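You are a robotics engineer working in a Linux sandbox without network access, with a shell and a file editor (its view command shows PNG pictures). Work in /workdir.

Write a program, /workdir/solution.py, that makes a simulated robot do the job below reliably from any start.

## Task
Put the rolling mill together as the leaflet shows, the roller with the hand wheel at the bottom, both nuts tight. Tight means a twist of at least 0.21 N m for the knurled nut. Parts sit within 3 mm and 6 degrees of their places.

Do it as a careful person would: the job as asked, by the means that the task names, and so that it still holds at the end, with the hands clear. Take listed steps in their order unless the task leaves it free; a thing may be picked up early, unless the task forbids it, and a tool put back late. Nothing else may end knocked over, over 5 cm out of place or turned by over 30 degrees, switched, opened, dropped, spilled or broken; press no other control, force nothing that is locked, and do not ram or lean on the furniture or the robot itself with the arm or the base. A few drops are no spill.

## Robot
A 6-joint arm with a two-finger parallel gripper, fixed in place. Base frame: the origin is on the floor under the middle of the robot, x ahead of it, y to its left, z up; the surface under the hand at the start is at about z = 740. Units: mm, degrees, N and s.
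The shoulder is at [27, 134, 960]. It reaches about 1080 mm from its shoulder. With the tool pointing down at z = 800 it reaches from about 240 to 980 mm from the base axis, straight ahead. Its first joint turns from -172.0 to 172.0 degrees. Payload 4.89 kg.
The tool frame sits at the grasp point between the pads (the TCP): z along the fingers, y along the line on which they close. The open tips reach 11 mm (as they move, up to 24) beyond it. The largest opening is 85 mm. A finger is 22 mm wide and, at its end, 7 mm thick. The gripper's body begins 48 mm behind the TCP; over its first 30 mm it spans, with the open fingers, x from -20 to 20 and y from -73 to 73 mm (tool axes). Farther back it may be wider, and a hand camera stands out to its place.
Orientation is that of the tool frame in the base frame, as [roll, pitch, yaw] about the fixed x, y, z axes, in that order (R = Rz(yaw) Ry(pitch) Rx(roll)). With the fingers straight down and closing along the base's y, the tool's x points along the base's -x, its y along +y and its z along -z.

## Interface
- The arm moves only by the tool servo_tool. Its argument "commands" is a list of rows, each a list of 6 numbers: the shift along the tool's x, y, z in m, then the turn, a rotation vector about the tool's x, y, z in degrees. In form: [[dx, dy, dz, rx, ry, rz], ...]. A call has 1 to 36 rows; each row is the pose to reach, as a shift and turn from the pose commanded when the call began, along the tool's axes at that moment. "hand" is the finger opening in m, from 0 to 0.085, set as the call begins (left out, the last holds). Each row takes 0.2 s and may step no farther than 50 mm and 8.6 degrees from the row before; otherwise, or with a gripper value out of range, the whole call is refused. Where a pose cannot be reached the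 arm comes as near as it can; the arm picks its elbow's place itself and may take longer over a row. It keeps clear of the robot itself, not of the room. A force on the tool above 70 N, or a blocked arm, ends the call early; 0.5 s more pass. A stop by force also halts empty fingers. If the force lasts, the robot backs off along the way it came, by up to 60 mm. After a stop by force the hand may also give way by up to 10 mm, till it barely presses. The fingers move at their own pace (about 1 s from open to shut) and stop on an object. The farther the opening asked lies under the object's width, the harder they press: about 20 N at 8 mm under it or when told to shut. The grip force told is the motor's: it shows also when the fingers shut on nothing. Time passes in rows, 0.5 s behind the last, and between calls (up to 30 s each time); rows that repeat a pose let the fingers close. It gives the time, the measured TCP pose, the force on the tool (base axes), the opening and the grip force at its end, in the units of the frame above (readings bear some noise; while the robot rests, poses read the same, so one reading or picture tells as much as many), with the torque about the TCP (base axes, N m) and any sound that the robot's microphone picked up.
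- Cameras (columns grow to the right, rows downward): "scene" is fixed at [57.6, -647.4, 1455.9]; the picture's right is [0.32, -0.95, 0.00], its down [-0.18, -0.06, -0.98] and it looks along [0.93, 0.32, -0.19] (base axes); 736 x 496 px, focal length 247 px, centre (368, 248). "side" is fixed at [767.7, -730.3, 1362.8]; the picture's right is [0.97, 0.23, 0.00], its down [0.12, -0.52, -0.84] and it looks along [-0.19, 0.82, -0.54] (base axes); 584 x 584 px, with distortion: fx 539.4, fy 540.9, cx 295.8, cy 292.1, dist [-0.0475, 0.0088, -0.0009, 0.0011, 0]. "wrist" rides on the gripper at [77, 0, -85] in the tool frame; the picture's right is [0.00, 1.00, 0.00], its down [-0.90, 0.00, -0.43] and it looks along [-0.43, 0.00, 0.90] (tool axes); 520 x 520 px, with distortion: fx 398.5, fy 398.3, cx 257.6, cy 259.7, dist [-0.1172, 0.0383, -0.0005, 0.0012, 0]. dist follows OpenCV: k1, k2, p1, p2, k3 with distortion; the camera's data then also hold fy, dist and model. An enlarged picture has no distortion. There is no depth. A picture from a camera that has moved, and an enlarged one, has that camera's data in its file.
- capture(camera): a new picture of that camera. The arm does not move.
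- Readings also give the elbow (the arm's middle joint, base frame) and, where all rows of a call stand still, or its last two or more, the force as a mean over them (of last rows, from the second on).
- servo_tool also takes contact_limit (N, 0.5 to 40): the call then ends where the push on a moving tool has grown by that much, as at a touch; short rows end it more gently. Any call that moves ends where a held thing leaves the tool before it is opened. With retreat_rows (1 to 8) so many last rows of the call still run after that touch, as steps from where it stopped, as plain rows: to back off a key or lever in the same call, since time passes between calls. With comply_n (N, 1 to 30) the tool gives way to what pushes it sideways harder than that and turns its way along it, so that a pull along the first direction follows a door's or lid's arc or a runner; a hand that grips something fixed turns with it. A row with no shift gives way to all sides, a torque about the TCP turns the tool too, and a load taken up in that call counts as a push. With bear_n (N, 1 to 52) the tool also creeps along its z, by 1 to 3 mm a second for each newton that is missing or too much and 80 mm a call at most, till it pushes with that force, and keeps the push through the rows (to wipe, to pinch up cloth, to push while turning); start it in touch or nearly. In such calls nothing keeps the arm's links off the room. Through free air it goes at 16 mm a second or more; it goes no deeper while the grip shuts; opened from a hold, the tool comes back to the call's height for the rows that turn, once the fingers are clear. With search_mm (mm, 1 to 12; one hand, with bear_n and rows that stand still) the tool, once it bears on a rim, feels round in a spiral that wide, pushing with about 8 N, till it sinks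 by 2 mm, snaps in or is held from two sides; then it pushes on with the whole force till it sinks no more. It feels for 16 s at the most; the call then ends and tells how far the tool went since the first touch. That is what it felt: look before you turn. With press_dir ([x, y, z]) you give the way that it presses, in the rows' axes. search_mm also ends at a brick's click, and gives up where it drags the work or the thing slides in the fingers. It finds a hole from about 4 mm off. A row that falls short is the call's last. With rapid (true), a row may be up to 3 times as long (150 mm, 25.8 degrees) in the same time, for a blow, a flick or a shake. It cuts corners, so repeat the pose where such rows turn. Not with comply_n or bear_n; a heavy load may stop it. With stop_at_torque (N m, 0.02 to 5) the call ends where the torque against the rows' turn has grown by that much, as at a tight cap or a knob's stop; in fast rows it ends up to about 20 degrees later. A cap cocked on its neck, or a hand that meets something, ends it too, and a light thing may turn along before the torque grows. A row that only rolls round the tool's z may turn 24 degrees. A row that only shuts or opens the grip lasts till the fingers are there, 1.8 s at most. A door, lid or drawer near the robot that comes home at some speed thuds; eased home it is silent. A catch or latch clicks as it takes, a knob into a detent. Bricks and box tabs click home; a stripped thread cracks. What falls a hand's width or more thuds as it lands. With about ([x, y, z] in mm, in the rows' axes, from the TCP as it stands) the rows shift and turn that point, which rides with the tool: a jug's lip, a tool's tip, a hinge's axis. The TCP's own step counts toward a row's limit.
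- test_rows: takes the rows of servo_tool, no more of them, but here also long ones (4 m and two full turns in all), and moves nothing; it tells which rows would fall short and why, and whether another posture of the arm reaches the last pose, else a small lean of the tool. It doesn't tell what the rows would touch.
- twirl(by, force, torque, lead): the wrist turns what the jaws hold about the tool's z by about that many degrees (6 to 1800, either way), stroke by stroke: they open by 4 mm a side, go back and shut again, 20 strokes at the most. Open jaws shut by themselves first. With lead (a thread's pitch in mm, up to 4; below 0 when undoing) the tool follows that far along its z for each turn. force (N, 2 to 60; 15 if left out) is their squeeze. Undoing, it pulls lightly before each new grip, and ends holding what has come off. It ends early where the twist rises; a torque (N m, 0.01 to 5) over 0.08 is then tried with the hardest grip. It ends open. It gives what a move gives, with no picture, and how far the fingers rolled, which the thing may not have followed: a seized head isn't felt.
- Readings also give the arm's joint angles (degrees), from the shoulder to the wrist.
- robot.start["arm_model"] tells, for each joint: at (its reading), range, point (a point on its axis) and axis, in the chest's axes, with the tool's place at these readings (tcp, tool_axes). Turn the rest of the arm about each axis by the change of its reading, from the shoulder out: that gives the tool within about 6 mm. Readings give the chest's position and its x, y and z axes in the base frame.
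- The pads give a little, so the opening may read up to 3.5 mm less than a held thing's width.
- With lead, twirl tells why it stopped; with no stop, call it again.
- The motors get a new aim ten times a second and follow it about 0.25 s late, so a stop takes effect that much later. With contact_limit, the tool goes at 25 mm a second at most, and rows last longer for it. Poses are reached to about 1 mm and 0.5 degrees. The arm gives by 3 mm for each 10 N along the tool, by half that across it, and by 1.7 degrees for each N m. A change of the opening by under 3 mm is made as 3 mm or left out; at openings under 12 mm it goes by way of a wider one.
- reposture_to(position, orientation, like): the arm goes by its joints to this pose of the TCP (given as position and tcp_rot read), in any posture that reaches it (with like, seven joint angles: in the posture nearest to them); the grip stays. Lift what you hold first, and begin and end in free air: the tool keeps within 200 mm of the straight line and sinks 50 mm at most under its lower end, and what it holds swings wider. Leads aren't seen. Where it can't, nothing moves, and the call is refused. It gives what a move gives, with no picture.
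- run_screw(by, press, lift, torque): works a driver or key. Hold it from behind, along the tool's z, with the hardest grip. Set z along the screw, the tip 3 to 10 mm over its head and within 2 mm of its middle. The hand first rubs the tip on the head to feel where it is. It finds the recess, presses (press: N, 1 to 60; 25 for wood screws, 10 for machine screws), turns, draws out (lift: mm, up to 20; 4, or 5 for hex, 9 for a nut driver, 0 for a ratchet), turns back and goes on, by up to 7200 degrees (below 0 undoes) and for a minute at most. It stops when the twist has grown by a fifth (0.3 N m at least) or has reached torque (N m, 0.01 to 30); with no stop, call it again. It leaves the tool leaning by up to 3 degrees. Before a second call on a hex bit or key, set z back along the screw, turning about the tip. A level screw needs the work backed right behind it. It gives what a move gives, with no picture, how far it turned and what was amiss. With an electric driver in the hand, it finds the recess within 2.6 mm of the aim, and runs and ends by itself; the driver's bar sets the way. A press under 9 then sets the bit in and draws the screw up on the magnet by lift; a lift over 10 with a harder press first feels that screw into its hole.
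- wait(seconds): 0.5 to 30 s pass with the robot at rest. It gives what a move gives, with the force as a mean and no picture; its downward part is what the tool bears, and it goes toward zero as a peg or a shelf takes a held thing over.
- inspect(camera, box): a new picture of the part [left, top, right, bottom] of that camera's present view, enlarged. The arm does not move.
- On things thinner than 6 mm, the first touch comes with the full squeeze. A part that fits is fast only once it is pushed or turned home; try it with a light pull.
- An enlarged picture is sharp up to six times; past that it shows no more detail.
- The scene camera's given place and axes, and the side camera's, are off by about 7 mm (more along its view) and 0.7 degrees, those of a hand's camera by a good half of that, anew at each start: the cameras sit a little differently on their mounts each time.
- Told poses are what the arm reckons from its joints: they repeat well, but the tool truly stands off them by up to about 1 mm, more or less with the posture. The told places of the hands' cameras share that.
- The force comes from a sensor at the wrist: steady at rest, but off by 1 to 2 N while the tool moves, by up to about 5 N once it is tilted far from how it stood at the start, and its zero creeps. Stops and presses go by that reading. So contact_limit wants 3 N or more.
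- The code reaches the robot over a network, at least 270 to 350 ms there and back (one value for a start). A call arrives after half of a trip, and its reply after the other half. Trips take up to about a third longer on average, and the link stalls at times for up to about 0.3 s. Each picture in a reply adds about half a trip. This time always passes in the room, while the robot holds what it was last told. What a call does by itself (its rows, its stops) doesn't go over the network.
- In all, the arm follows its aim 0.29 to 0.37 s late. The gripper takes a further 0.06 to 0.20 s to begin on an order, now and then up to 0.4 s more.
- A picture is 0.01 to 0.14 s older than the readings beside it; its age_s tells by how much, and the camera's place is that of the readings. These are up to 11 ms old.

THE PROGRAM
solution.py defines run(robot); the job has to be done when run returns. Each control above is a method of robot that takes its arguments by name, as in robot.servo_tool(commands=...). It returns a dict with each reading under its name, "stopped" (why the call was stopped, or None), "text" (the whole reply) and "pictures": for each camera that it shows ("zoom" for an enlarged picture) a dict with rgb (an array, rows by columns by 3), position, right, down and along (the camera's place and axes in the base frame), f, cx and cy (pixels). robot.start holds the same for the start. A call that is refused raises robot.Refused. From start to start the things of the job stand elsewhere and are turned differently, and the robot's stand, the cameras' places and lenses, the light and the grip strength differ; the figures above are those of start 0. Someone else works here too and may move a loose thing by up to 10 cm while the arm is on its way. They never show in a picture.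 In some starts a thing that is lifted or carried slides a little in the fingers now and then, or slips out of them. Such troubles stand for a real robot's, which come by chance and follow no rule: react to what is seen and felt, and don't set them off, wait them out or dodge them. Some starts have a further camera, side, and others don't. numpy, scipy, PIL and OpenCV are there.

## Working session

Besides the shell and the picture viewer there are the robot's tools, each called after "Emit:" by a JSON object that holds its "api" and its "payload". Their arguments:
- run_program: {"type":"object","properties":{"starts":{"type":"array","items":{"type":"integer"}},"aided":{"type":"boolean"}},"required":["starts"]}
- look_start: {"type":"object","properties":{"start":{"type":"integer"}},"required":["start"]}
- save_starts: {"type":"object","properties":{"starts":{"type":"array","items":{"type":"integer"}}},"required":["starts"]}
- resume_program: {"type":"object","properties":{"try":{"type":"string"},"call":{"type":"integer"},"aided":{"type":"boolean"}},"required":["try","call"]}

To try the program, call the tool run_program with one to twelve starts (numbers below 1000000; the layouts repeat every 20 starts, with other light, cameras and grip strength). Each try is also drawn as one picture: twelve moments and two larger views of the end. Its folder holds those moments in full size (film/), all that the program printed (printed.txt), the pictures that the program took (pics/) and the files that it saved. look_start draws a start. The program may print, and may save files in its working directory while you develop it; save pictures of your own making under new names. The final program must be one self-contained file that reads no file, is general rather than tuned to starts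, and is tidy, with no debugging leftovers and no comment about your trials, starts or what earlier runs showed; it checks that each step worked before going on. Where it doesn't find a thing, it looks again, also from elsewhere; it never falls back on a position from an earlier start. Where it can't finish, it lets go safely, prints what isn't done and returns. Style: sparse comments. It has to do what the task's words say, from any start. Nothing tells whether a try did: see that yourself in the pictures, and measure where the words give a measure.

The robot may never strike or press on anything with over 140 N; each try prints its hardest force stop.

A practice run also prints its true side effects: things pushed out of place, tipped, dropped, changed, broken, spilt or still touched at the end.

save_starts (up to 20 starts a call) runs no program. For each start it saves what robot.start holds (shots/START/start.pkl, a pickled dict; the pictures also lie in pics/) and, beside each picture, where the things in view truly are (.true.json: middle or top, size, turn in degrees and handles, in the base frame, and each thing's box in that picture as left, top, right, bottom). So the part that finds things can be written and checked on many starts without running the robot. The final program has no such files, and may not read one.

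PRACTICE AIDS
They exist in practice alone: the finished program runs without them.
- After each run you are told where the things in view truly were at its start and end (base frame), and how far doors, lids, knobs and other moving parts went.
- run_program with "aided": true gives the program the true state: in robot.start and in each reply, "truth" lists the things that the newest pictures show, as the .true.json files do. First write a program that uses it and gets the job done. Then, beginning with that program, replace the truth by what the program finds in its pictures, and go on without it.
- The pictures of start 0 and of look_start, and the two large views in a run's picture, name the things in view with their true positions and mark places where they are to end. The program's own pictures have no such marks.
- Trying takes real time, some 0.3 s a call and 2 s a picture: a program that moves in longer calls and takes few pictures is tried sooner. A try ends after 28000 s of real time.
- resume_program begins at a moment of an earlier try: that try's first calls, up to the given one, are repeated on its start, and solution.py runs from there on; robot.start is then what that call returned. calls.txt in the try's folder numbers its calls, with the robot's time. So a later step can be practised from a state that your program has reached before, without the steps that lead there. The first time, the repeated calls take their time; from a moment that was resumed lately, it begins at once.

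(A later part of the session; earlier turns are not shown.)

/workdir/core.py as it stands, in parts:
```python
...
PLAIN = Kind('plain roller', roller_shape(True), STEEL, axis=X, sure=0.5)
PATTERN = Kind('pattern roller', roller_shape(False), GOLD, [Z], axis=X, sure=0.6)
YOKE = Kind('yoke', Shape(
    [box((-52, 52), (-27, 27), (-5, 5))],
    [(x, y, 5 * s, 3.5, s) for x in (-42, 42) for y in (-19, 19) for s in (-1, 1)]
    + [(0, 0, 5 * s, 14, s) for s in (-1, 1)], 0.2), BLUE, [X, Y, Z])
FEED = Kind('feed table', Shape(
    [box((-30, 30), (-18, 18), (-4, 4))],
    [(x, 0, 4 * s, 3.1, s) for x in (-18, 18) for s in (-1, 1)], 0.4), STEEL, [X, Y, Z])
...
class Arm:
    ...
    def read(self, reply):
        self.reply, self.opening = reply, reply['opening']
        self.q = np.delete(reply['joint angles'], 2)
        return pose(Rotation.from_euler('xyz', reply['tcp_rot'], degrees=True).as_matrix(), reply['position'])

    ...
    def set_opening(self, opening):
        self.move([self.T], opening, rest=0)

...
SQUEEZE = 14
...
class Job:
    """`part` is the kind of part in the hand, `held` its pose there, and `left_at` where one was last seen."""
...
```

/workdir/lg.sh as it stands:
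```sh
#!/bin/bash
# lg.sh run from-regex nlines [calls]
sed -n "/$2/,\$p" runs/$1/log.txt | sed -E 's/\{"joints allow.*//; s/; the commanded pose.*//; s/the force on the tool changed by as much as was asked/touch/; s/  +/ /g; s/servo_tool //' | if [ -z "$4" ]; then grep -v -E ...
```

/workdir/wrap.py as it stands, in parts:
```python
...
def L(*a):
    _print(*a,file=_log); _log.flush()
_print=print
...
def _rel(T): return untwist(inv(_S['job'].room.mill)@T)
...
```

Emit:
{"api": "run_program", "payload": {"starts": [156,157,158,159,160,161,162,163,166,167,172,174]}}

```text
start 156: the program ran to its end; ended at 923 s after 271 calls; force stops 0; side effects: none; picture: runs/016_start156/film.png
truly, at the start (base frame, mm): bronze saddle middle [614.0, -1.0, 758.0], turned 68.0 degrees; bronze saddle middle [910.0, -21.0, 755.0], turned 80.0 degrees; spring block middle [765.0, -201.0, 750.0], turned 15.0 degrees; spring block middle [852.0, -68.0, 761.0], turned 46.0 degrees; pressure block middle [786.0, -81.0, 759.0], turned -4.0 degrees; pressure block middle [815.0, 139.0, 750.0], turned -111.0 degrees; plain roller middle [505.0, 333.0, 780.0], turned -136.0 degrees; pattern roller middle [436.0, 281.0, 780.0], turned -135.0 degrees; mill yoke middle [390.0, 206.0, 764.0], turned -45.0 degrees; feed table middle [723.0, -98.0, 763.0], turned -45.0 degrees; knurled nut middle [533.0, 30.0, 756.0], turned -141.0 degrees; knurled nut middle [646.0, 37.0, 756.0], turned 56.0 degrees; mill frame middle [599.0, 146.0, 808.0], turned -45.0 degrees; beige job board middle [574.0, 122.0, 760.0], turned -45.0 degrees; rolling mill leaflet middle [712.0, 398.0, 873.0], turned -50.0 degrees
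truly, at the end (base frame, mm): bronze saddle middle [577.0, 183.0, 788.0], turned 135.0 degrees; bronze saddle middle [636.0, 124.0, 788.0], turned 135.0 degrees; spring block middle [636.0, 124.0, 813.0], turned 135.0 degrees; spring block middle [576.0, 183.0, 813.0], turned 135.0 degrees; pressure block middle [636.0, 123.0, 840.0], turned -45.0 degrees; pressure block middle [577.0, 183.0, 840.0], turned -45.0 degrees; plain roller middle [615.0, 145.0, 796.0], turned -147.0 degrees; pattern roller middle [606.0, 153.0, 829.0], turned -141.0 degrees; mill yoke middle [606.0, 153.0, 856.0], turned -45.0 degrees; feed table middle [576.0, 124.0, 809.0], turned -45.0 degrees; knurled nut middle [622.0, 110.0, 868.0], turned 168.0 degrees; knurled nut middle [590.0, 196.0, 868.0], turned 69.0 degrees; mill frame middle [599.0, 146.0, 808.0], turned -45.0 degrees; beige job board middle [574.0, 122.0, 760.0], turned -45.0 degrees; rolling mill leaflet middle [712.0, 398.0, 873.0], turned -50.0 degrees
Nut tight: 0.40 N m.
Nut tight: 0.40 N m.
The mill is put together.

start 157: the program ran to its end; ended at 907 s after 274 calls; force stops 0; side effects: none; picture: runs/016_start157/film.png
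truly, at the start (base frame, mm): bronze saddle middle [624.0, -95.0, 758.0], turned 55.0 degrees; bronze saddle middle [916.0, -121.0, 758.0], turned -171.0 degrees; spring block middle [803.0, -244.0, 765.0], turned 24.0 degrees; spring block middle [981.0, -86.0, 765.0], turned 112.0 degrees; pressure block middle [716.0, -178.0, 759.0], turned 74.0 degrees; pressure block middle [977.0, -149.0, 759.0], turned 149.0 degrees; plain roller middle [611.0, 227.0, 780.0], turned -136.0 degrees; pattern roller middle [542.0, 175.0, 780.0], turned -135.0 degrees; mill yoke middle [496.0, 100.0, 764.0], turned -45.0 degrees; feed table middle [829.0, -204.0, 763.0], turned -45.0 degrees; knurled nut middle [733.0, -108.0, 756.0], turned -45.0 degrees; knurled nut middle [811.0, -120.0, 756.0], turned 24.0 degrees; mill frame middle [705.0, 40.0, 808.0], turned -45.0 degrees; beige job board middle [680.0, 16.0, 760.0], turned -45.0 degrees; rolling mill leaflet middle [861.0, 240.0, 873.0], turned -43.0 degrees
truly, at the end (base frame, mm): bronze saddle middle [682.0, 77.0, 788.0], turned 135.0 degrees; bronze saddle middle [742.0, 18.0, 788.0], turned 135.0 degrees; spring block middle [742.0, 18.0, 813.0], turned -45.0 degrees; spring block middle [682.0, 77.0, 813.0], turned 135.0 degrees; pressure block middle [682.0, 77.0, 840.0], turned 135.0 degrees; pressure block middle [742.0, 18.0, 840.0], turned 135.0 degrees; plain roller middle [720.0, 39.0, 796.0], turned -147.0 degrees; pattern roller middle [712.0, 48.0, 829.0], turned -137.0 degrees; mill yoke middle [712.0, 47.0, 856.0], turned -45.0 degrees; feed table middle [682.0, 18.0, 809.0], turned -45.0 degrees; knurled nut middle [696.0, 91.0, 868.0], turned -41.0 degrees; knurled nut middle [728.0, 4.0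, 868.0], turned -15.0 degrees; mill frame middle [705.0, 40.0, 808.0], turned -45.0 degrees; beige job board middle [680.0, 16.0, 760.0], turned -45.0 degrees; rolling mill leaflet middle [861.0, 240.0, 873.0], turned -43.0 degrees
Nut tight: 0.40 N m.
Nut tight: 0.38 N m.
The mill is put together.

start 158: the program ran to its end; ended at 928 s after 290 calls; force stops 0; side effects: none; picture: runs/016_start158/film.png
truly, at the start (base frame, mm): bronze saddle middle [582.0, -185.0, 755.0], turned 90.0 degrees; bronze saddle middle [915.0, -65.0, 755.0], turned 82.0 degrees; spring block middle [818.0, -334.0, 765.0], turned -169.0 degrees; spring block middle [918.0, -160.0, 765.0], turned 64.0 degrees; pressure block middle [907.0, -280.0, 759.0], turned 140.0 degrees; pressure block middle [992.0, -138.0, 755.0], turned -71.0 degrees; plain roller middle [611.0, 156.0, 780.0], turned -136.0 degrees; pattern roller middle [542.0, 104.0, 780.0], turned -135.0 degrees; mill yoke middle [496.0, 30.0, 764.0], turned -45.0 degrees; feed table middle [829.0, -274.0, 763.0], turned -45.0 degrees; knurled nut middle [682.0, -250.0, 756.0], turned -179.0 degrees; knurled nut middle [725.0, -282.0, 756.0], turned -69.0 degrees; beige job board middle [680.0, -55.0, 760.0], turned -45.0 degrees; mill frame middle [705.0, -30.0, 808.0], turned -45.0 degrees
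truly, at the end (base frame, mm): bronze saddle middle [683.0, 6.0, 788.0], turned 135.0 degrees; bronze saddle middle [742.0, -53.0, 788.0], turned 135.0 degrees; spring block middle [741.0, -53.0, 813.0], turned 134.0 degrees; spring block middle [683.0, 7.0, 813.0], turned 134.0 degrees; pressure block middle [742.0, -53.0, 840.0], turned 134.0 degrees; pressure block middle [682.0, 6.0, 840.0], turned -46.0 degrees; plain roller middle [720.0, -32.0, 796.0], turned -148.0 degrees; pattern roller middle [712.0, -23.0, 829.0], turned -138.0 degrees; mill yoke middle [711.0, -23.0, 856.0], turned -46.0 degrees; feed table middle [682.0, -53.0, 809.0], turned -46.0 degrees; knurled nut middle [696.0, 20.0, 868.0], turned -173.0 degrees; knurled nut middle [728.0, -66.0, 868.0], turned -93.0 degrees; mill frame middle [705.0, -30.0, 808.0], turned -45.0 degrees; beige job board middle [680.0, -55.0, 760.0], turned -45.0 degrees; rolling mill leaflet middle [880.0, 169.0, 873.0], turned -43.0 degrees
Nut tight: 0.45 N m.
Nut tight: 0.34 N m.
The mill is put together.

start 159: the program ran to its end; ended at 946 s after 258 calls; force stops 0; side effects: none; picture: runs/016_start159/film.png
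truly, at the start (base frame, mm): bronze saddle middle [475.0, 140.0, 758.0], turned -43.0 degrees; bronze saddle middle [735.0, 153.0, 758.0], turned 139.0 degrees; spring block middle [790.0, -103.0, 765.0], turned 34.0 degrees; spring block middle [761.0, 100.0, 765.0], turned 127.0 degrees; pressure block middle [509.0, 21.0, 759.0], turned -33.0 degrees; pressure block middle [945.0, 118.0, 750.0], turned -63.0 degrees; plain roller middle [505.0, 333.0, 780.0], turned -136.0 degrees; pattern roller middle [436.0, 281.0, 780.0], turned -135.0 degrees; mill yoke middle [390.0, 206.0, 764.0], turned -45.0 degrees; feed table middle [723.0, -98.0, 763.0], turned -45.0 degrees; knurled nut middle [580.0, -69.0, 756.0], turned -50.0 degrees; knurled nut middle [665.0, -165.0, 756.0], turned 3.0 degrees
truly, at the end (base frame, mm): bronze saddle middle [577.0, 183.0, 788.0], turned -45.0 degrees; bronze saddle middle [636.0, 124.0, 788.0], turned 135.0 degrees; spring block middle [636.0, 124.0, 813.0], turned -45.0 degrees; spring block middle [577.0, 183.0, 813.0], turned 135.0 degrees; pressure block middle [576.0, 183.0, 840.0], turned -45.0 degrees; pressure block middle [636.0, 124.0, 840.0], turned -45.0 degrees; plain roller middle [615.0, 145.0, 796.0], turned -147.0 degrees; pattern roller middle [606.0, 154.0, 829.0], turned -138.0 degrees; mill yoke middle [606.0, 153.0, 856.0], turned -46.0 degrees; feed table middle [577.0, 124.0, 809.0], turned -45.0 degrees; knurled nut middle [590.0, 197.0, 868.0], turned -40.0 degrees; knurled nut middle [622.0, 110.0, 868.0], turned -30.0 degrees; mill frame middle [599.0, 146.0, 808.0], turned -45.0 degrees; beige job board middle [574.0, 122.0, 760.0], turned -45.0 degrees; rolling mill leaflet middle [742.0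, 380.0, 873.0], turned -41.0 degrees
Nut tight: 0.40 N m.
Nut tight: 0.36 N m.
The mill is put together.

start 160: the program ran to its end; ended at 1020 s after 340 calls; force stops 0; side effects: none; picture: runs/016_start160/film.png
truly, at the start (base frame, mm): bronze saddle middle [555.0, -88.0, 758.0], turned 17.0 degrees; bronze saddle middle [723.0, 52.0, 758.0], turned 114.0 degrees; spring block middle [672.0, -206.0, 765.0], turned -72.0 degrees; spring block middle [909.0, 5.0, 756.0], turned 149.0 degrees; pressure block middle [686.0, -16.0, 759.0], turned 0.0 degrees; pressure block middle [789.0, 85.0, 750.0], turned -86.0 degrees; plain roller middle [505.0, 262.0, 780.0], turned -136.0 degrees; pattern roller middle [436.0, 210.0, 780.0], turned -135.0 degrees; mill yoke middle [390.0, 136.0, 764.0], turned -45.0 degrees; feed table middle [723.0, -168.0, 763.0], turned -45.0 degrees; knurled nut middle [611.0, -153.0, 756.0], turned -60.0 degrees; knurled nut middle [671.0, -117.0, 756.0], turned -45.0 degrees
truly, at the end (base frame, mm): bronze saddle middle [636.0, 53.0, 788.0], turned -46.0 degrees; bronze saddle middle [576.0, 113.0, 788.0], turned 135.0 degrees; spring block middle [577.0, 112.0, 813.0], turned -45.0 degrees; spring block middle [636.0, 53.0, 813.0], turned 135.0 degrees; pressure block middle [577.0, 112.0, 840.0], turned 135.0 degrees; pressure block middle [636.0, 53.0, 840.0], turned 135.0 degrees; plain roller middle [614.0, 75.0, 796.0], turned -147.0 degrees; pattern roller middle [606.0, 83.0, 829.0], turned -137.0 degrees; mill yoke middle [606.0, 83.0, 856.0], turned -45.0 degrees; feed table middle [577.0, 53.0, 809.0], turned -45.0 degrees; knurled nut middle [622.0, 40.0, 868.0], turned -54.0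 degrees; knurled nut middle [590.0, 126.0, 868.0], turned -42.0 degrees; mill frame middle [599.0, 76.0, 808.0], turned -45.0 degrees; beige job board middle [574.0, 51.0, 760.0], turned -45.0 degrees; rolling mill leaflet middle [776.0, 274.0, 873.0], turned -44.0 degrees
Starting the step anew: the knurled nut slipped out of the fingers.
Nut tight: 0.31 N m.
Nut tight: 0.32 N m.
The mill is put together.

start 161: the program ran to its end; ended at 1031 s after 305 calls; force stops 0; side effects: none; picture: runs/016_start161/film.png
truly, at the start (base frame, mm): bronze saddle middle [797.0, -110.0, 758.0], turned 50.0 degrees; bronze saddle middle [677.0, 258.0, 749.0], turned 63.0 degrees; spring block middle [565.0, 32.0, 765.0], turned -146.0 degrees; spring block middle [864.0, 81.0, 750.0], turned -174.0 degrees; pressure block middle [606.0, -36.0, 759.0], turned 46.0 degrees; pressure block middle [820.0, -17.0, 759.0], turned -173.0 degrees; plain roller middle [505.0, 333.0, 780.0], turned -136.0 degrees; pattern roller middle [436.0, 281.0, 780.0], turned -135.0 degrees; mill yoke middle [390.0, 206.0, 764.0], turned -45.0 degrees; feed table middle [723.0, -98.0, 763.0], turned -45.0 degrees; knurled nut middle [692.0, -31.0, 756.0], turned -8.0 degrees; knurled nut middle [695.0, -145.0, 756.0], turned -85.0 degrees
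truly, at the end (base frame, mm): bronze saddle middle [636.0, 124.0, 788.0], turned 135.0 degrees; bronze saddle middle [576.0, 183.0, 788.0], turned 135.0 degrees; spring block middle [577.0, 183.0, 813.0], turned -45.0 degrees; spring block middle [636.0, 123.0, 813.0], turned -45.0 degrees; pressure block middle [576.0, 183.0, 840.0], turned 135.0 degrees; pressure block middle [636.0, 124.0, 840.0], turned 135.0 degrees; plain roller middle [614.0, 145.0, 796.0], turned -147.0 degrees; pattern roller middle [606.0, 154.0, 829.0], turned -137.0 degrees; mill yoke middle [606.0, 154.0, 856.0], turned -45.0 degrees; feed table middle [577.0, 124.0, 809.0], turned -46.0 degrees; knurled nut middle [590.0, 197.0, 868.0], turned -4.0 degrees; knurled nut middle [622.0, 110.0, 868.0], turned -111.0 degrees; mill frame middle [599.0, 146.0, 808.0], turned -45.0 degrees; beige job board middle [574.0, 122.0, 760.0], turned -45.0 degrees; rolling mill leaflet middle [801.0, 324.0, 873.0], turned -46.0 degrees
Starting the step anew: the fingers did not get hold of the pressure block.
Nut tight: 0.34 N m.
Nut tight: 0.35 N m.
The mill is put together.

start 162: the program ran to its end; ended at 986 s after 295 calls; force stops 0; side effects: none; picture: runs/016_start162/film.png
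truly, at the start (base frame, mm): bronze saddle middle [524.0, -405.0, 757.0], turned 24.0 degrees; bronze saddle middle [736.0, -35.0, 758.0], turned 161.0 degrees; spring block middle [476.0, -287.0, 765.0], turned -71.0 degrees; spring block middle [734.0, -389.0, 765.0], turned 166.0 degrees; pressure block middle [524.0, -151.0, 759.0], turned -5.0 degrees; pressure block middle [758.0, -326.0, 755.0], turned -63.0 degrees; plain roller middle [692.0, 129.0, 780.0], turned 179.0 degrees; pattern roller middle [607.0, 140.0, 780.0], turned -180.0 degrees; mill yoke middle [522.0, 120.0, 764.0], turned -90.0 degrees; feed table middle [542.0, -330.0, 763.0], turned -90.0 degrees; knurled nut middle [427.0, -185.0, 754.0], turned -93.0 degrees; knurled nut middle [455.0, -236.0, 756.0], turned -163.0 degrees
truly, at the end (base frame, mm): bronze saddle middle [637.0, -112.0, 788.0], turned 90.0 degrees; bronze saddle middle [637.0, -28.0, 788.0], turned 90.0 degrees; spring block middle [637.0, -28.0, 813.0], turned -90.0 degrees; spring block middle [637.0, -111.0, 813.0], turned 90.0 degrees; pressure block middle [637.0, -27.0, 840.0], turned 90.0 degrees; pressure block middle [637.0, -112.0, 840.0], turned -90.0 degrees; plain roller middle [638.0, -81.0, 796.0], turned 168.0 degrees; pattern roller middle [637.0, -70.0, 829.0], turned 177.0 degrees; mill yoke middle [637.0, -69.0, 856.0], turned -90.0 degrees; feed table middle [595.0, -70.0, 809.0], turned -90.0 degrees; knurled nut middle [656.0, -28.0, 868.0], turned 99.0 degrees; knurled nut middle [618.0, -112.0, 868.0], turned 157.0 degrees; mill frame middle [627.0, -70.0, 808.0], turned -90.0 degrees; beige job board middle [592.0, -70.0, 760.0], turned -90.0 degrees; rolling mill leaflet middle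 [883.0, -48.0, 873.0], turned -93.0 degrees
Nut tight: 0.34 N m.
Nut tight: 0.38 N m.
The mill is put together.

start 163: the program ran to its end; ended at 919 s after 286 calls; force stops 0; side effects: none; picture: runs/016_start163/film.png
truly, at the start (base frame, mm): bronze saddle middle [773.0, -204.0, 758.0], turned 139.0 degrees; bronze saddle middle [746.0, 64.0, 758.0], turned 95.0 degrees; spring block middle [740.0, -57.0, 765.0], turned 57.0 degrees; spring block middle [755.0, 163.0, 761.0], turned 116.0 degrees; pressure block middle [537.0, 25.0, 759.0], turned -125.0 degrees; pressure block middle [834.0, -20.0, 759.0], turned 92.0 degrees; plain roller middle [540.0, 297.0, 780.0], turned -136.0 degrees; pattern roller middle [472.0, 245.0, 780.0], turned -135.0 degrees; mill yoke middle [426.0, 171.0, 764.0], turned -45.0 degrees; feed table middle [758.0, -133.0, 763.0], turned -45.0 degrees; knurled nut middle [598.0, -37.0, 756.0], turned -173.0 degrees; knurled nut middle [702.0, -186.0, 756.0], turned 127.0 degrees
truly, at the end (base frame, mm): bronze saddle middle [671.0, 88.0, 788.0], turned 135.0 degrees; bronze saddle middle [612.0, 148.0, 788.0], turned -45.0 degrees; spring block middle [612.0, 148.0, 813.0], turned 135.0 degrees; spring block middle [671.0, 88.0, 813.0], turned 135.0 degrees; pressure block middle [612.0, 148.0, 840.0], turned -45.0 degrees; pressure block middle [671.0, 88.0, 840.0], turned 136.0 degrees; plain roller middle [650.0, 110.0, 796.0], turned -147.0 degrees; pattern roller middle [641.0, 119.0, 829.0], turned -136.0 degrees; mill yoke middle [641.0, 119.0, 856.0], turned -46.0 degrees; feed table middle [612.0, 89.0, 809.0], turned 135.0 degrees; knurled nut middle [625.0, 161.0, 868.0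], turned -165.0 degrees; knurled nut middle [658.0, 75.0, 868.0], turned 106.0 degrees; mill frame middle [634.0, 111.0, 808.0], turned -45.0 degrees; beige job board middle [610.0, 86.0, 760.0], turned -45.0 degrees; rolling mill leaflet middle [860.0, 250.0, 873.0], turned -44.0 degrees
Nut tight: 0.34 N m.
Nut tight: 0.35 N m.
The mill is put together.

start 166: the program ran to its end; ended at 1019 s after 327 calls; force stops 0; side effects: none; picture: runs/016_start166/film.png
truly, at the start (base frame, mm): bronze saddle middle [663.0, -91.0, 758.0], turned 81.0 degrees; bronze saddle middle [1044.0, -51.0, 755.0], turned 178.0 degrees; spring block middle [882.0, -277.0, 765.0], turned 142.0 degrees; spring block middle [917.0, 35.0, 765.0], turned -95.0 degrees; pressure block middle [790.0, -175.0, 759.0], turned 40.0 degrees; pressure block middle [933.0, -45.0, 759.0], turned -56.0 degrees; plain roller middle [681.0, 227.0, 780.0], turned -136.0 degrees; pattern roller middle [613.0, 175.0, 780.0], turned -135.0 degrees; mill yoke middle [567.0, 100.0, 764.0], turned -45.0 degrees; feed table middle [899.0, -204.0, 763.0], turned -45.0 degrees; knurled nut middle [842.0, -93.0, 756.0], turned 40.0 degrees; knurled nut middle [844.0, -251.0, 756.0], turned 57.0 degrees; beige job board middle [751.0, 16.0, 760.0], turned -45.0 degrees; mill frame middle [776.0, 40.0, 808.0], turned -45.0 degrees
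truly, at the end (base frame, mm): bronze saddle middle [754.0, 77.0, 788.0], turned 135.0 degrees; bronze saddle middle [813.0, 17.0, 788.0], turned -45.0 degrees; spring block middle [813.0, 18.0, 813.0], turned 135.0 degrees; spring block middle [753.0, 77.0, 813.0], turned -45.0 degrees; pressure block middle [813.0, 17.0, 840.0], turned -45.0 degrees; pressure block middle [753.0, 77.0, 840.0], turned -45.0 degrees; plain roller middle [791.0, 39.0, 796.0], turned -148.0 degrees; pattern roller middle [783.0, 47.0, 829.0], turned -138.0 degrees; mill yoke middle [783.0, 48.0, 856.0], turned -45.0 degrees; feed table middle [754.0, 18.0, 809.0], turned -45.0 degrees; knurled nut middle [767.0, 91.0, 868.0], turned 44.0 degrees; knurled nut middle [799.0, 4.0, 868.0], turned 56.0 degrees; mill frame middle [776.0, 40.0, 808.0], turned -45.0 degrees; beige job board middle [751.0, 16.0, 760.0], turned -45.0 degrees; rolling mill leaflet middle [908.0, 279.0, 873.0], turned -40.0 degrees
Nut tight: 0.29 N m.
Nut tight: 0.28 N m.
The mill is put together.

start 167: the program ran to its end; ended at 955 s after 301 calls; force stops 0; side effects: none; picture: runs/016_start167/film.png
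truly, at the start (base frame, mm): bronze saddle middle [294.0, -487.0, 758.0], turned 61.0 degrees; bronze saddle middle [616.0, -666.0, 750.0], turned 18.0 degrees; spring block middle [334.0, -610.0, 765.0], turned 89.0 degrees; spring block middle [615.0, -601.0, 756.0], turned -80.0 degrees; pressure block middle [310.0, -804.0, 759.0], turned 120.0 degrees; pressure block middle [666.0, -767.0, 750.0], turned 131.0 degrees; plain roller middle [542.0, -322.0, 780.0], turned 179.0 degrees; pattern roller middle [457.0, -310.0, 780.0], turned -180.0 degrees; mill yoke middle [372.0, -330.0, 764.0], turned -90.0 degrees; feed table middle [392.0, -780.0, 763.0], turned -90.0 degrees; knurled nut middle [365.0, -662.0, 756.0], turned -45.0 degrees; knurled nut middle [336.0, -732.0, 756.0], turned -102.0 degrees; mill frame middle [477.0, -520.0, 808.0], turned -90.0 degrees; rolling mill leaflet middle [742.0, -520.0, 873.0], turned -90.0 degrees; beige job board middle [442.0, -520.0, 760.0], turned -90.0 degrees
truly, at the end (base frame, mm): bronze saddle middle [488.0, -478.0, 788.0], turned 90.0 degrees; bronze saddle middle [487.0, -562.0, 788.0], turned 90.0 degrees; spring block middle [487.0, -562.0, 813.0], turned 90.0 degrees; spring block middle [487.0, -478.0, 813.0], turned -90.0 degrees; pressure block middle [487.0, -478.0, 840.0], turned 90.0 degrees; pressure block middle [487.0, -562.0, 840.0], turned 90.0 degrees; plain roller middle [488.0, -532.0, 796.0], turned 168.0 degrees; pattern roller middle [487.0, -520.0, 829.0], turned 177.0 degrees; mill yoke middle [487.0, -520.0, 856.0], turned -90.0 degrees; feed table middle [446.0, -520.0, 809.0], turned -90.0 degrees; knurled nut middle [506.0, -478.0, 868.0], turned -33.0 degrees; knurled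 nut middle [468.0, -562.0, 868.0], turned -116.0 degrees; mill frame middle [477.0, -520.0, 808.0], turned -90.0 degrees; beige job board middle [442.0, -520.0, 760.0], turned -90.0 degrees; rolling mill leaflet middle [742.0, -520.0, 873.0], turned -90.0 degrees
Nut tight: 0.34 N m.
Nut tight: 0.39 N m.
The mill is put together.

start 172: the program ran to its end; ended at 933 s after 279 calls; force stops 0; side effects: none; picture: runs/016_start172/film.png
truly, at the start (base frame, mm): bronze saddle middle [703.0, -170.0, 758.0], turned -57.0 degrees; bronze saddle middle [1060.0, -45.0, 749.0], turned 142.0 degrees; spring block middle [890.0, -301.0, 765.0], turned 13.0 degrees; spring block middle [926.0, -37.0, 765.0], turned 96.0 degrees; pressure block middle [725.0, -110.0, 759.0], turned 21.0 degrees; pressure block middle [884.0, 55.0, 750.0], turned -106.0 degrees; plain roller middle [646.0, 191.0, 780.0], turned -136.0 degrees; pattern roller middle [578.0, 139.0, 780.0], turned -135.0 degrees; mill yoke middle [532.0, 65.0, 764.0], turned -45.0 degrees; feed table middle [864.0, -239.0, 763.0], turned -45.0 degrees; knurled nut middle [729.0, -257.0, 752.0], turned 171.0 degrees; knurled nut middle [817.0, -312.0, 756.0], turned 73.0 degrees
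truly, at the end (base frame, mm): bronze saddle middle [718.0, 42.0, 788.0], turned -46.0 degrees; bronze saddle middle [777.0, -18.0, 788.0], turned 134.0 degrees; spring block middle [777.0, -18.0, 813.0], turned -45.0 degrees; spring block middle [718.0, 42.0, 813.0], turned 135.0 degrees; pressure block middle [718.0, 42.0, 840.0], turned 135.0 degrees; pressure block middle [777.0, -18.0, 840.0], turned -45.0 degrees; plain roller middle [756.0, 3.0, 796.0], turned -148.0 degrees; pattern roller middle [748.0, 11.0, 829.0], turned -139.0 degrees; mill yoke middle [748.0, 12.0, 856.0], turned -45.0 degrees; feed table middle [718.0, -18.0, 809.0], turned -45.0 degrees; knurled nut middle [731.0, 55.0, 868.0], turned 106.0 degrees; knurled nut middle [764.0, -31.0, 868.0], turned 44.0 degrees; mill frame middle [740.0, 5.0, 808.0], turned -45.0 degrees; beige job board middle [716.0, -20.0, 760.0], turned -45.0 degrees; rolling mill leaflet middle [928.0, 192.0, 873.0], turned -45.0 degrees
Starting the step anew: the yoke slipped out of the fingers.
Nut tight: 0.44 N m.
Nut tight: 0.44 N m.
The mill is put together.

start 174: the program ran to its end; ended at 970 s after 296 calls; force stops 0; side effects: none; picture: runs/016_start174/film.png
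truly, at the start (base frame, mm): bronze saddle middle [694.0, -164.0, 758.0], turned 157.0 degrees; bronze saddle middle [921.0, 6.0, 753.0], turned -122.0 degrees; spring block middle [776.0, -140.0, 765.0], turned 157.0 degrees; spring block middle [836.0, -34.0, 765.0], turned -151.0 degrees; pressure block middle [909.0, -171.0, 759.0], turned -176.0 degrees; pressure block middle [1021.0, -85.0, 750.0], turned -93.0 degrees; plain roller middle [611.0, 227.0, 780.0], turned -136.0 degrees; pattern roller middle [542.0, 175.0, 780.0], turned -135.0 degrees; mill yoke middle [496.0, 100.0, 764.0], turned -45.0 degrees; feed table middle [829.0, -204.0, 763.0], turned -45.0 degrees; knurled nut middle [621.0, -124.0, 756.0], turned 64.0 degrees; knurled nut middle [727.0, -206.0, 756.0], turned 26.0 degrees
truly, at the end (base frame, mm): bronze saddle middle [683.0, 77.0, 788.0], turned 135.0 degrees; bronze saddle middle [742.0, 18.0, 788.0], turned -45.0 degrees; spring block middle [742.0, 18.0, 813.0], turned 135.0 degrees; spring block middle [683.0, 77.0, 813.0], turned -45.0 degrees; pressure block middle [683.0, 77.0, 840.0], turned -45.0 degrees; pressure block middle [742.0, 18.0, 840.0], turned 135.0 degrees; plain roller middle [720.0, 39.0, 796.0], turned -147.0 degrees; pattern roller middle [713.0, 47.0, 829.0], turned -138.0 degrees; mill yoke middle [712.0, 48.0, 856.0], turned -45.0 degrees; feed table middle [683.0, 18.0, 809.0], turned -45.0 degrees; knurled nut middle [696.0, 91.0, 868.0], turned 69.0 degrees; knurled nut middle [728.0, 4.0, 868.0], turned -11.0 degrees; mill frame middle [705.0, 40.0, 808.0], turned -45.0 degrees; beige job board middle [680.0, 16.0, 760.0], turned -45.0 degrees; rolling mill leaflet middle [858.0, 256.0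, 873.0], turned -42.0 degrees
Nut tight: 0.33 N m.
Nut tight: 0.38 N m.
The mill is put together.
```

```bash
cd /workdir && ./lg.sh 016_start172 'approach: yoke' 16 && cat > inject.py <<'EOF'


# ---- injected drops (practice only)
_carry=Job.carry; _I={}
def carry(s,path,**o):
    if 'rng' not in _I:
        rng=_I['rng']=np.random.default_rng(int(s.arm.lens['rgb'].sum()))
        _I['todo']={k:('lift' if rng.random()<0.3 else 'carry',rng.uniform(0.1,0.9)) for k,p in KINDS_TO_DROP if rng.random()<p}
    mode,frac=_I['todo'].get(s.part,(None,0))
    if mode and (mode=='lift' and o.get('contact_limit')==20 or mode=='carry' and o.get('stride')==30):
        del _I['todo'][s.part]
        _carry(s,path[:max(1,round(frac*len(path)))],**o)
        L('INJECT',s.part.name,mode,_rel(s.arm.T@s.held)); _print('INJECT',s.part.name,_rel(s.arm.T@s.held)[:3].round())
        s.arm.set_opening(min(85,s.plan.grip.width+20)); s.arm.set_opening(s.plan.grip.width-SQUEEZE)
        return _carry(s,[s.arm.T])
    return _carry(s,path,**o)
Job.carry=carry
KINDS_TO_DROP=[(PLAIN,0.6),(PATTERN,0.6),(YOKE,0.5),(FEED,0.5)]
EOF
cat core.py wrap.py inject.py > solution.py; python3 -c "import ast;ast.parse(open('solution.py').read())"; rm -rf runs/00[3-8]_* ; df -h /workdir | tail -1
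```

```text
approach: yoke direct w=54 open=70 cost=0 lean=0
take: [ -0. 0. 15.15 -0. -180. 0. ]
 [183] 9 {'contact_limit': 20} t=403 p=[532.1, 65.1, 813.9] F=[0.9, 0.3, -0.2] op=39.6 g=0.2 STOP stopped in row 7: the held thing left the tool
PRINT Starting the step anew: the yoke slipped out of the fingers.
identify: True [-189.77 -114.69 15.09] v189 yoke=0.94
survey: 
 yoke [-189.88 -114.83 14.42] tilt 0
refresh: True [-189.56 -114.38 14.88 -0.04 -0.04 179.91] v191 yoke=0.97
approach: yoke direct w=54 open=70 cost=0 lean=0
take: [ 0. 0. 15.15 -0. -180. 0. ]
sight_part: True [ 0.8 0.01 15.11 0.13 -179.88 0.42] v197 yoke=0.95
sight_part: True [ 0.83 0.01 15.09 0.13 -179.87 0.46] v199 yoke=0.95
aim: [ -0. -0. 127.1 0. -0. 0. ]
lower: end -1.5 got -1.5
sits: True yoke [ 0.37 -0.24 -0. -0.09 -0.04 0.02] 0.85 rivals 0:0.86 8:0.29 12:0.28 15:0.24 21:0.15 25:0.13 -0:0.85 v204 mill frame=0.78 yoke=0.86 real 1422
refresh: True [ 176.84 -203.79 2.45 30.72 -33.44 92.01] v206 knurled nut=0.86
/dev/vda        252G  5.9G   76G   8% /
```

Emit:
{"api": "run_program", "payload": {"starts": [200,202,204,206,209,211,215,219]}}

```text
start 200: the program ran to its end; ended at 782 s after 377 calls; force stops 0; side effects: none; picture: runs/017_start200/film.png
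truly, at the start (base frame, mm): bronze saddle middle [555.0, -88.0, 758.0], turned 17.0 degrees; bronze saddle middle [723.0, 52.0, 758.0], turned 114.0 degrees; spring block middle [672.0, -206.0, 765.0], turned -72.0 degrees; spring block middle [909.0, 5.0, 756.0], turned 149.0 degrees; pressure block middle [686.0, -16.0, 759.0], turned 0.0 degrees; pressure block middle [789.0, 85.0, 750.0], turned -86.0 degrees; plain roller middle [505.0, 262.0, 780.0], turned -136.0 degrees; pattern roller middle [436.0, 210.0, 780.0], turned -135.0 degrees; mill yoke middle [390.0, 136.0, 764.0], turned -45.0 degrees; feed table middle [723.0, -168.0, 763.0], turned -45.0 degrees; knurled nut middle [611.0, -153.0, 756.0], turned -60.0 degrees; knurled nut middle [671.0, -117.0, 756.0], turned -45.0 degrees; rolling mill leaflet middle [776.0, 274.0, 873.0], turned -44.0 degrees; mill frame middle [599.0, 76.0, 808.0], turned -45.0 degrees; beige job board middle [574.0, 51.0, 760.0], turned -45.0 degrees
truly, at the end (base frame, mm): bronze saddle middle [636.0, 53.0, 788.0], turned 135.0 degrees; bronze saddle middle [576.0, 113.0, 788.0], turned 135.0 degrees; spring block middle [576.0, 113.0, 813.0], turned -46.0 degrees; spring block middle [636.0, 52.0, 813.0], turned 134.0 degrees; pressure block middle [576.0, 112.0, 840.0], turned 135.0 degrees; pressure block middle [636.0, 53.0, 840.0], turned 135.0 degrees; plain roller middle [614.0, 75.0, 796.0], turned -147.0 degrees; pattern roller middle [606.0, 82.0, 829.0], turned -139.0 degrees; mill yoke middle [467.0, 120.0, 769.0], turned -48.0 degrees; feed table middle [723.0, -168.0, 763.0], turned -45.0 degrees; knurled nut middle [611.0, -153.0, 756.0], turned -60.0 degrees; knurled nut middle [671.0, -117.0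, 756.0], turned -45.0 degrees; mill frame middle [599.0, 75.0, 808.0], turned -45.0 degrees; beige job board middle [574.0, 51.0, 760.0], turned -45.0 degrees; rolling mill leaflet middle [776.0, 274.0, 873.0], turned -44.0 degrees
INJECT plain roller [  2.   1. 201.]
Starting the step anew: the plain roller slipped out of the fingers.
INJECT yoke [-123.  -69.  126.]
Starting the step anew: the yoke slipped out of the fingers.
Starting the step anew: no yoke was found that the hand has room to take.
Starting the step anew: no yoke was found that the hand has room to take.
Starting the step anew: no yoke was found that the hand has room to take.
Starting the step anew: no yoke was found that the hand has room to take.
Starting the step anew: no yoke was found that the hand has room to take.
Starting the step anew: no yoke was found that the hand has room to take.
Stopped: the yoke could not be fitted. Not fitted: yoke, knurled nut, knurled nut, feed table.

start 202: the program ran to its end; ended at 1048 s after 378 calls; force stops 0; side effects: none; picture: runs/017_start202/film.png
truly, at the start (base frame, mm): bronze saddle middle [524.0, -405.0, 757.0], turned 24.0 degrees; bronze saddle middle [736.0, -35.0, 758.0], turned 161.0 degrees; spring block middle [476.0, -287.0, 765.0], turned -71.0 degrees; spring block middle [734.0, -389.0, 765.0], turned 166.0 degrees; pressure block middle [524.0, -151.0, 759.0], turned -5.0 degrees; pressure block middle [758.0, -326.0, 755.0], turned -63.0 degrees; plain roller middle [692.0, 129.0, 780.0], turned 179.0 degrees; pattern roller middle [607.0, 140.0, 780.0], turned -180.0 degrees; mill yoke middle [522.0, 120.0, 764.0], turned -90.0 degrees; feed table middle [542.0, -330.0, 763.0], turned -90.0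 degrees; knurled nut middle [427.0, -185.0, 754.0], turned -93.0 degrees; knurled nut middle [455.0, -236.0, 756.0], turned -163.0 degrees; mill frame middle [627.0, -70.0, 808.0], turned -90.0 degrees; beige job board middle [592.0, -70.0, 760.0], turned -90.0 degrees
truly, at the end (base frame, mm): bronze saddle middle [637.0, -112.0, 788.0], turned 90.0 degrees; bronze saddle middle [637.0, -28.0, 788.0], turned 90.0 degrees; spring block middle [637.0, -27.0, 813.0], turned -90.0 degrees; spring block middle [637.0, -112.0, 813.0], turned 90.0 degrees; pressure block middle [637.0, -28.0, 840.0], turned 90.0 degrees; pressure block middle [637.0, -112.0, 840.0], turned -91.0 degrees; plain roller middle [637.0, -81.0, 796.0], turned 168.0 degrees; pattern roller middle [637.0, -69.0, 829.0], turned 0.0 degrees; mill yoke middle [637.0, -70.0, 856.0], turned -90.0 degrees; feed table middle [595.0, -69.0, 809.0], turned -90.0 degrees; knurled nut middle [656.0, -28.0, 868.0], turned -156.0 degrees; knurled nut middle [618.0, -112.0, 868.0], turned 170.0 degrees; mill frame middle [627.0, -70.0, 808.0], turned -90.0 degrees; beige job board middle [592.0, -70.0, 760.0], turned -90.0 degrees; rolling mill leaflet middle [883.0, -48.0, 873.0], turned -93.0 degrees
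INJECT plain roller [-131.   15.  172.]
Starting the step anew: the plain roller slipped out of the fingers.
INJECT pattern roller [-203.  -28.  113.]
Starting the step anew: the pattern roller slipped out of the fingers.
Starting the step anew: the knurled nut slipped out of the fingers.
Nut tight: 0.34 N m.
Nut tight: 0.30 N m.
The mill is put together.

start 204: the program ran to its end; ended at 777 s after 372 calls; force stops 0; side effects: none; picture: runs/017_start204/film.png
truly, at the start (base frame, mm): bronze saddle middle [523.0, 67.0, 758.0], turned 178.0 degrees; bronze saddle middle [684.0, 239.0, 755.0], turned 167.0 degrees; spring block middle [486.0, -55.0, 750.0], turned -31.0 degrees; spring block middle [849.0, 7.0, 765.0], turned 105.0 degrees; pressure block middle [795.0, -121.0, 759.0], turned -59.0 degrees; pressure block middle [718.0, 151.0, 759.0], turned -141.0 degrees; plain roller middle [505.0, 333.0, 780.0], turned -136.0 degrees; pattern roller middle [436.0, 281.0, 780.0], turned -135.0 degrees; mill yoke middle [390.0, 206.0, 764.0], turned -45.0 degrees; feed table middle [723.0, -98.0, 763.0], turned -45.0 degrees; knurled nut middle [658.0, -57.0, 756.0], turned 5.0 degrees; knurled nut middle [653.0, -151.0, 756.0], turned 173.0 degrees
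truly, at the end (base frame, mm): bronze saddle middle [576.0, 183.0, 788.0], turned 135.0 degrees; bronze saddle middle [636.0, 124.0, 788.0], turned 135.0 degrees; spring block middle [576.0, 183.0, 813.0], turned -45.0 degrees; spring block middle [636.0, 124.0, 813.0], turned 135.0 degrees; pressure block middle [796.0, -121.0, 759.0], turned -59.0 degrees; pressure block middle [718.0, 151.0, 759.0], turned -141.0 degrees; plain roller middle [614.0, 145.0, 796.0], turned -147.0 degrees; pattern roller middle [484.0, 291.0, 765.0], turned -119.0 degrees; mill yoke middle [390.0, 206.0, 764.0], turned -45.0 degrees; feed table middle [723.0, -98.0, 763.0], turned -45.0 degrees; knurled nut middle [658.0, -57.0, 756.0], turned 5.0 degrees; knurled nut middle [653.0, -151.0, 756.0], turned 173.0 degrees; mill frame middle [599.0, 146.0, 808.0], turned -45.0 degrees; beige job board middle [574.0, 122.0, 760.0], turned -45.0 degrees; rolling mill leaflet middle [787.0, 323.0, 873.0], turned -46.0 degrees
INJECT plain roller [-209.   56.   70.]
Starting the step anew: the plain roller slipped out of the fingers.
INJECT pattern roller [-169.  -15.  125.]
Starting the step anew: the pattern roller slipped out of the fingers.
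Starting the step anew: no pattern roller was found that the hand has room to take.
Starting the step anew: no pattern roller was found that the hand has room to take.
Starting the step anew: no pattern roller was found that the hand has room to take.
Starting the step anew: no pattern roller was found that the hand has room to take.
Starting the step anew: no pattern roller was found that the hand has room to take.
Starting the step anew: no pattern roller was found that the hand has room to take.
Stopped: the pattern roller could not be fitted. Not fitted: pattern roller, pressure block, pressure block, yoke, knurled nut, knurled nut, feed table.

start 206: the program ran to its end; ended at 1051 s after 359 calls; force stops 0; side effects: none; picture: runs/017_start206/film.png
truly, at the start (base frame, mm): bronze saddle middle [663.0, -91.0, 758.0], turned 81.0 degrees; bronze saddle middle [1044.0, -51.0, 755.0], turned 178.0 degrees; spring block middle [882.0, -277.0, 765.0], turned 142.0 degrees; spring block middle [917.0, 35.0, 765.0], turned -95.0 degrees; pressure block middle [790.0, -175.0, 759.0], turned 40.0 degrees; pressure block middle [933.0, -45.0, 759.0], turned -56.0 degrees; plain roller middle [681.0, 227.0, 780.0], turned -136.0 degrees; pattern roller middle [613.0, 175.0, 780.0], turned -135.0 degrees; mill yoke middle [567.0, 100.0, 764.0], turned -45.0 degrees; feed table middle [899.0, -204.0, 763.0], turned -45.0 degrees; knurled nut middle [842.0, -93.0, 756.0], turned 40.0 degrees; knurled nut middle [844.0, -251.0, 756.0], turned 57.0 degrees
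truly, at the end (base frame, mm): bronze saddle middle [753.0, 77.0, 788.0], turned 135.0 degrees; bronze saddle middle [813.0, 18.0, 788.0], turned -44.0 degrees; spring block middle [813.0, 18.0, 813.0], turned 135.0 degrees; spring block middle [754.0, 77.0, 813.0], turned -45.0 degrees; pressure block middle [813.0, 18.0, 840.0], turned -45.0 degrees; pressure block middle [753.0, 77.0, 840.0], turned -46.0 degrees; plain roller middle [791.0, 39.0, 796.0], turned -147.0 degrees; pattern roller middle [783.0, 48.0, 829.0], turned -135.0 degrees; mill yoke middle [783.0, 47.0, 856.0], turned -45.0 degrees; feed table middle [753.0, 18.0, 809.0], turned -46.0 degrees; knurled nut middle [767.0, 90.0, 868.0], turned 50.0 degrees; knurled nut middle [799.0, 4.0, 868.0], turned 32.0 degrees; mill frame middle [776.0, 40.0, 808.0], turned -45.0 degrees; beige job board middle [751.0, 16.0, 760.0], turned -45.0 degrees; rolling mill leaflet middle [908.0, 279.0, 873.0], turned -40.0 degrees
INJECT plain roller [-215.   41.  106.]
Starting the step anew: the plain roller slipped out of the fingers.
INJECT pattern roller [-129.  -14.  140.]
Starting the step anew: the pattern roller slipped out of the fingers.
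INJECT yoke [-154.  -92.  109.]
Starting the step anew: the yoke slipped out of the fingers.
Starting the step anew: the fingers did not get hold of the yoke.
Nut tight: 0.33 N m.
Nut tight: 0.41 N m.
The mill is put together.

start 209: the program ran to its end; ended at 929 s after 439 calls; force stops 0; side effects: none; picture: runs/017_start209/film.png
truly, at the start (base frame, mm): bronze saddle middle [611.0, -88.0, 758.0], turned -69.0 degrees; bronze saddle middle [868.0, -99.0, 758.0], turned -102.0 degrees; spring block middle [798.0, -332.0, 765.0], turned 133.0 degrees; spring block middle [707.0, 113.0, 765.0], turned -83.0 degrees; pressure block middle [762.0, -295.0, 759.0], turned -14.0 degrees; pressure block middle [961.0, -185.0, 755.0], turned 78.0 degrees; plain roller middle [575.0, 191.0, 780.0], turned -136.0 degrees; pattern roller middle [507.0, 139.0, 780.0], turned -135.0 degrees; mill yoke middle [461.0, 65.0, 764.0], turned -45.0 degrees; feed table middle [793.0, -239.0, 763.0], turned -45.0 degrees; knurled nut middle [721.0, -169.0, 756.0], turned 136.0 degrees; knurled nut middle [661.0, -260.0, 752.0], turned 165.0 degrees
truly, at the end (base frame, mm): bronze saddle middle [647.0, 41.0, 788.0], turned -45.0 degrees; bronze saddle middle [706.0, -17.0, 788.0], turned -45.0 degrees; spring block middle [798.0, -332.0, 765.0], turned 133.0 degrees; spring block middle [707.0, 113.0, 765.0], turned -83.0 degrees; pressure block middle [762.0, -295.0, 759.0], turned -14.0 degrees; pressure block middle [961.0, -185.0, 755.0], turned 78.0 degrees; plain roller middle [783.0, 170.0, 760.0], turned 46.0 degrees; pattern roller middle [507.0, 139.0, 780.0], turned -135.0 degrees; mill yoke middle [461.0, 65.0, 764.0], turned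 -45.0 degrees; feed table middle [793.0, -239.0, 763.0], turned -45.0 degrees; knurled nut middle [721.0, -169.0, 756.0], turned 136.0 degrees; knurled nut middle [661.0, -260.0, 752.0], turned 165.0 degrees; mill frame middle [670.0, 5.0, 808.0], turned -45.0 degrees; beige job board middle [645.0, -20.0, 760.0], turned -45.0 degrees; rolling mill leaflet middle [814.0, 294.0, 873.0], turned -39.0 degrees
INJECT plain roller [-59.  25. 186.]
Starting the step anew: the plain roller slipped out of the fingers.
Starting the step anew: no plain roller was found that the hand has room to take.
Starting the step anew: no plain roller was found that the hand has room to take.
Starting the step anew: no plain roller was found that the hand has room to take.
Starting the step anew: no plain roller was found that the hand has room to take.
Starting the step anew: no plain roller was found that the hand has room to take.
Starting the step anew: no plain roller was found that the hand has room to take.
Stopped: the plain roller could not be fitted. Not fitted: plain roller, spring block, spring block, pattern roller, pressure block, pressure block, yoke, knurled nut, knurled nut, feed table.

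start 211: the program ran to its end; ended at 1275 s after 473 calls; force stops 0; side effects: none; picture: runs/017_start211/film.png
truly, at the start (base frame, mm): bronze saddle middle [681.0, -59.0, 758.0], turned 139.0 degrees; bronze saddle middle [1030.0, -191.0, 753.0], turned 152.0 degrees; spring block middle [743.0, -265.0, 761.0], turned 123.0 degrees; spring block middle [935.0, 20.0, 750.0], turned 128.0 degrees; pressure block middle [729.0, -217.0, 759.0], turned 99.0 degrees; pressure block middle [827.0, 111.0, 750.0], turned 69.0 degrees; plain roller middle [646.0, 191.0, 780.0], turned -136.0 degrees; pattern roller middle [578.0, 139.0, 780.0], turned -135.0 degrees; mill yoke middle [532.0, 65.0, 764.0], turned -45.0 degrees; feed table middle [864.0, -239.0, 763.0], turned -45.0 degrees; knurled nut middle [784.0, -151.0, 756.0], turned -150.0 degrees; knurled nut middle [781.0, -307.0, 753.0], turned 23.0 degrees; mill frame middle [740.0, 5.0, 808.0], turned -45.0 degrees; beige job board middle [716.0, -20.0, 760.0], turned -45.0 degrees
truly, at the end (base frame, mm): bronze saddle middle [718.0, 42.0, 788.0], turned 135.0 degrees; bronze saddle middle [778.0, -18.0, 788.0], turned 135.0 degrees; spring block middle [777.0, -18.0, 813.0], turned 135.0 degrees; spring block middle [718.0, 42.0, 813.0], turned -45.0 degrees; pressure block middle [777.0, -18.0, 840.0], turned 135.0 degrees; pressure block middle [718.0, 42.0, 840.0], turned 135.0 degrees; plain roller middle [756.0, 4.0, 796.0], turned 45.0 degrees; pattern roller middle [747.0, 12.0, 829.0], turned -135.0 degrees; mill yoke middle [747.0, 12.0, 856.0], turned -45.0 degrees; feed table middle [718.0, -17.0, 809.0], turned -45.0 degrees; knurled nut middle [731.0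, 55.0, 868.0], turned -147.0 degrees; knurled nut middle [764.0, -31.0, 868.0], turned 61.0 degrees; mill frame middle [740.0, 5.0, 808.0], turned -45.0 degrees; beige job board middle [716.0, -20.0, 760.0], turned -45.0 degrees; rolling mill leaflet middle [919.0, 208.0, 873.0], turned -46.0 degrees
Starting the step anew: the bronze saddle slipped out of the fingers.
INJECT plain roller [-137.   39.  174.]
Starting the step anew: the plain roller slipped out of the fingers.
Starting the step anew: the spring block slipped out of the fingers.
INJECT pattern roller [-56. -11. 169.]
Starting the step anew: the pattern roller slipped out of the fingers.
INJECT yoke [-88. -54. 139.]
Starting the step anew: the yoke slipped out of the fingers.
Nut tight: 0.32 N m.
Nut tight: 0.29 N m.
INJECT feed table [222. -87.  70.]
Starting the step anew: the feed table slipped out of the fingers.
The mill is put together.

start 215: the program ran to its end; ended at 1020 s after 323 calls; force stops 0; side effects: none; picture: runs/017_start215/film.png
truly, at the start (base frame, mm): bronze saddle middle [632.0, -129.0, 758.0], turned -32.0 degrees; bronze saddle middle [851.0, 27.0, 758.0], turned -98.0 degrees; spring block middle [581.0, 37.0, 765.0], turned 8.0 degrees; spring block middle [928.0, 7.0, 756.0], turned -57.0 degrees; pressure block middle [822.0, -272.0, 759.0], turned -102.0 degrees; pressure block middle [902.0, -71.0, 759.0], turned -157.0 degrees; plain roller middle [611.0, 227.0, 780.0], turned -136.0 degrees; pattern roller middle [542.0, 175.0, 780.0], turned -135.0 degrees; mill yoke middle [496.0, 100.0, 764.0], turned -45.0 degrees; feed table middle [829.0, -204.0, 763.0], turned -45.0 degrees; knurled nut middle [664.0, -190.0, 753.0], turned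 -11.0 degrees; knurled nut middle [699.0, -231.0, 751.0], turned 126.0 degrees
truly, at the end (base frame, mm): bronze saddle middle [742.0, 17.0, 788.0], turned -45.0 degrees; bronze saddle middle [682.0, 77.0, 788.0], turned -45.0 degrees; spring block middle [682.0, 77.0, 813.0], turned 135.0 degrees; spring block middle [741.0, 18.0, 813.0], turned -45.0 degrees; pressure block middle [741.0, 18.0, 840.0], turned -45.0 degrees; pressure block middle [683.0, 77.0, 840.0], turned -45.0 degrees; plain roller middle [720.0, 39.0, 796.0], turned -147.0 degrees; pattern roller middle [712.0, 47.0, 829.0], turned -135.0 degrees; mill yoke middle [712.0, 48.0, 856.0], turned -45.0 degrees; feed table middle [683.0, 18.0, 809.0], turned -45.0 degrees; knurled nut middle [696.0, 91.0, 868.0], turned 51.0 degrees; knurled nut middle [728.0, 4.0, 868.0], turned 39.0 degrees; mill frame middle [705.0, 40.0, 808.0], turned -45.0 degrees; beige job board middle [680.0, 16.0, 760.0], turned -45.0 degrees; rolling mill leaflet middle [895.0, 226.0, 873.0], turned -44.0 degrees
INJECT pattern roller [-127.  -13.  142.]
Starting the step anew: the pattern roller slipped out of the fingers.
INJECT yoke [-190. -115.   55.]
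Starting the step anew: the yoke slipped out of the fingers.
Nut tight: 0.33 N m.
Nut tight: 0.35 N m.
The mill is put together.

start 219: the program ran to its end; ended at 1138 s after 394 calls; force stops 0; side effects: none; picture: runs/017_start219/film.png
truly, at the start (base frame, mm): bronze saddle middle [475.0, 140.0, 758.0], turned -43.0 degrees; bronze saddle middle [735.0, 153.0, 758.0], turned 139.0 degrees; spring block middle [790.0, -103.0, 765.0], turned 34.0 degrees; spring block middle [761.0, 100.0, 765.0], turned 127.0 degrees; pressure block middle [509.0, 21.0, 759.0], turned -33.0 degrees; pressure block middle [945.0, 118.0, 750.0], turned -63.0 degrees; plain roller middle [505.0, 333.0, 780.0], turned -136.0 degrees; pattern roller middle [436.0, 281.0, 780.0], turned -135.0 degrees; mill yoke middle [390.0, 206.0, 764.0], turned -45.0 degrees; feed table middle [723.0, -98.0, 763.0], turned -45.0 degrees; knurled nut middle [580.0, -69.0, 756.0], turned -50.0 degrees; knurled nut middle [665.0, -165.0, 756.0], turned 3.0 degrees; mill frame middle [599.0, 146.0, 808.0], turned -45.0 degrees
truly, at the end (base frame, mm): bronze saddle middle [576.0, 183.0, 788.0], turned -45.0 degrees; bronze saddle middle [635.0, 123.0, 788.0], turned 135.0 degrees; spring block middle [636.0, 124.0, 813.0], turned -45.0 degrees; spring block middle [577.0, 183.0, 813.0], turned 135.0 degrees; pressure block middle [577.0, 183.0, 840.0], turned -45.0 degrees; pressure block middle [636.0, 124.0, 840.0], turned -45.0 degrees; plain roller middle [614.0, 145.0, 796.0], turned 45.0 degrees; pattern roller middle [606.0, 153.0, 829.0], turned -136.0 degrees; mill yoke middle [606.0, 154.0, 856.0], turned -46.0 degrees; feed table middle [576.0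, 124.0, 809.0], turned -45.0 degrees; knurled nut middle [590.0, 197.0, 868.0], turned -59.0 degrees; knurled nut middle [622.0, 110.0, 868.0], turned -1.0 degrees; mill frame middle [599.0, 146.0, 808.0], turned -45.0 degrees; beige job board middle [574.0, 122.0, 760.0], turned -45.0 degrees; rolling mill leaflet middle [745.0, 383.0, 873.0], turned -42.0 degrees
INJECT plain roller [-106.   45.  171.]
Starting the step anew: the plain roller slipped out of the fingers.
Starting the step anew: the pressure block slipped out of the fingers.
Nut tight: 0.28 N m.
Nut tight: 0.29 N m.
Starting the step anew: the feed table slipped out of the fingers.
The mill is put together.
```

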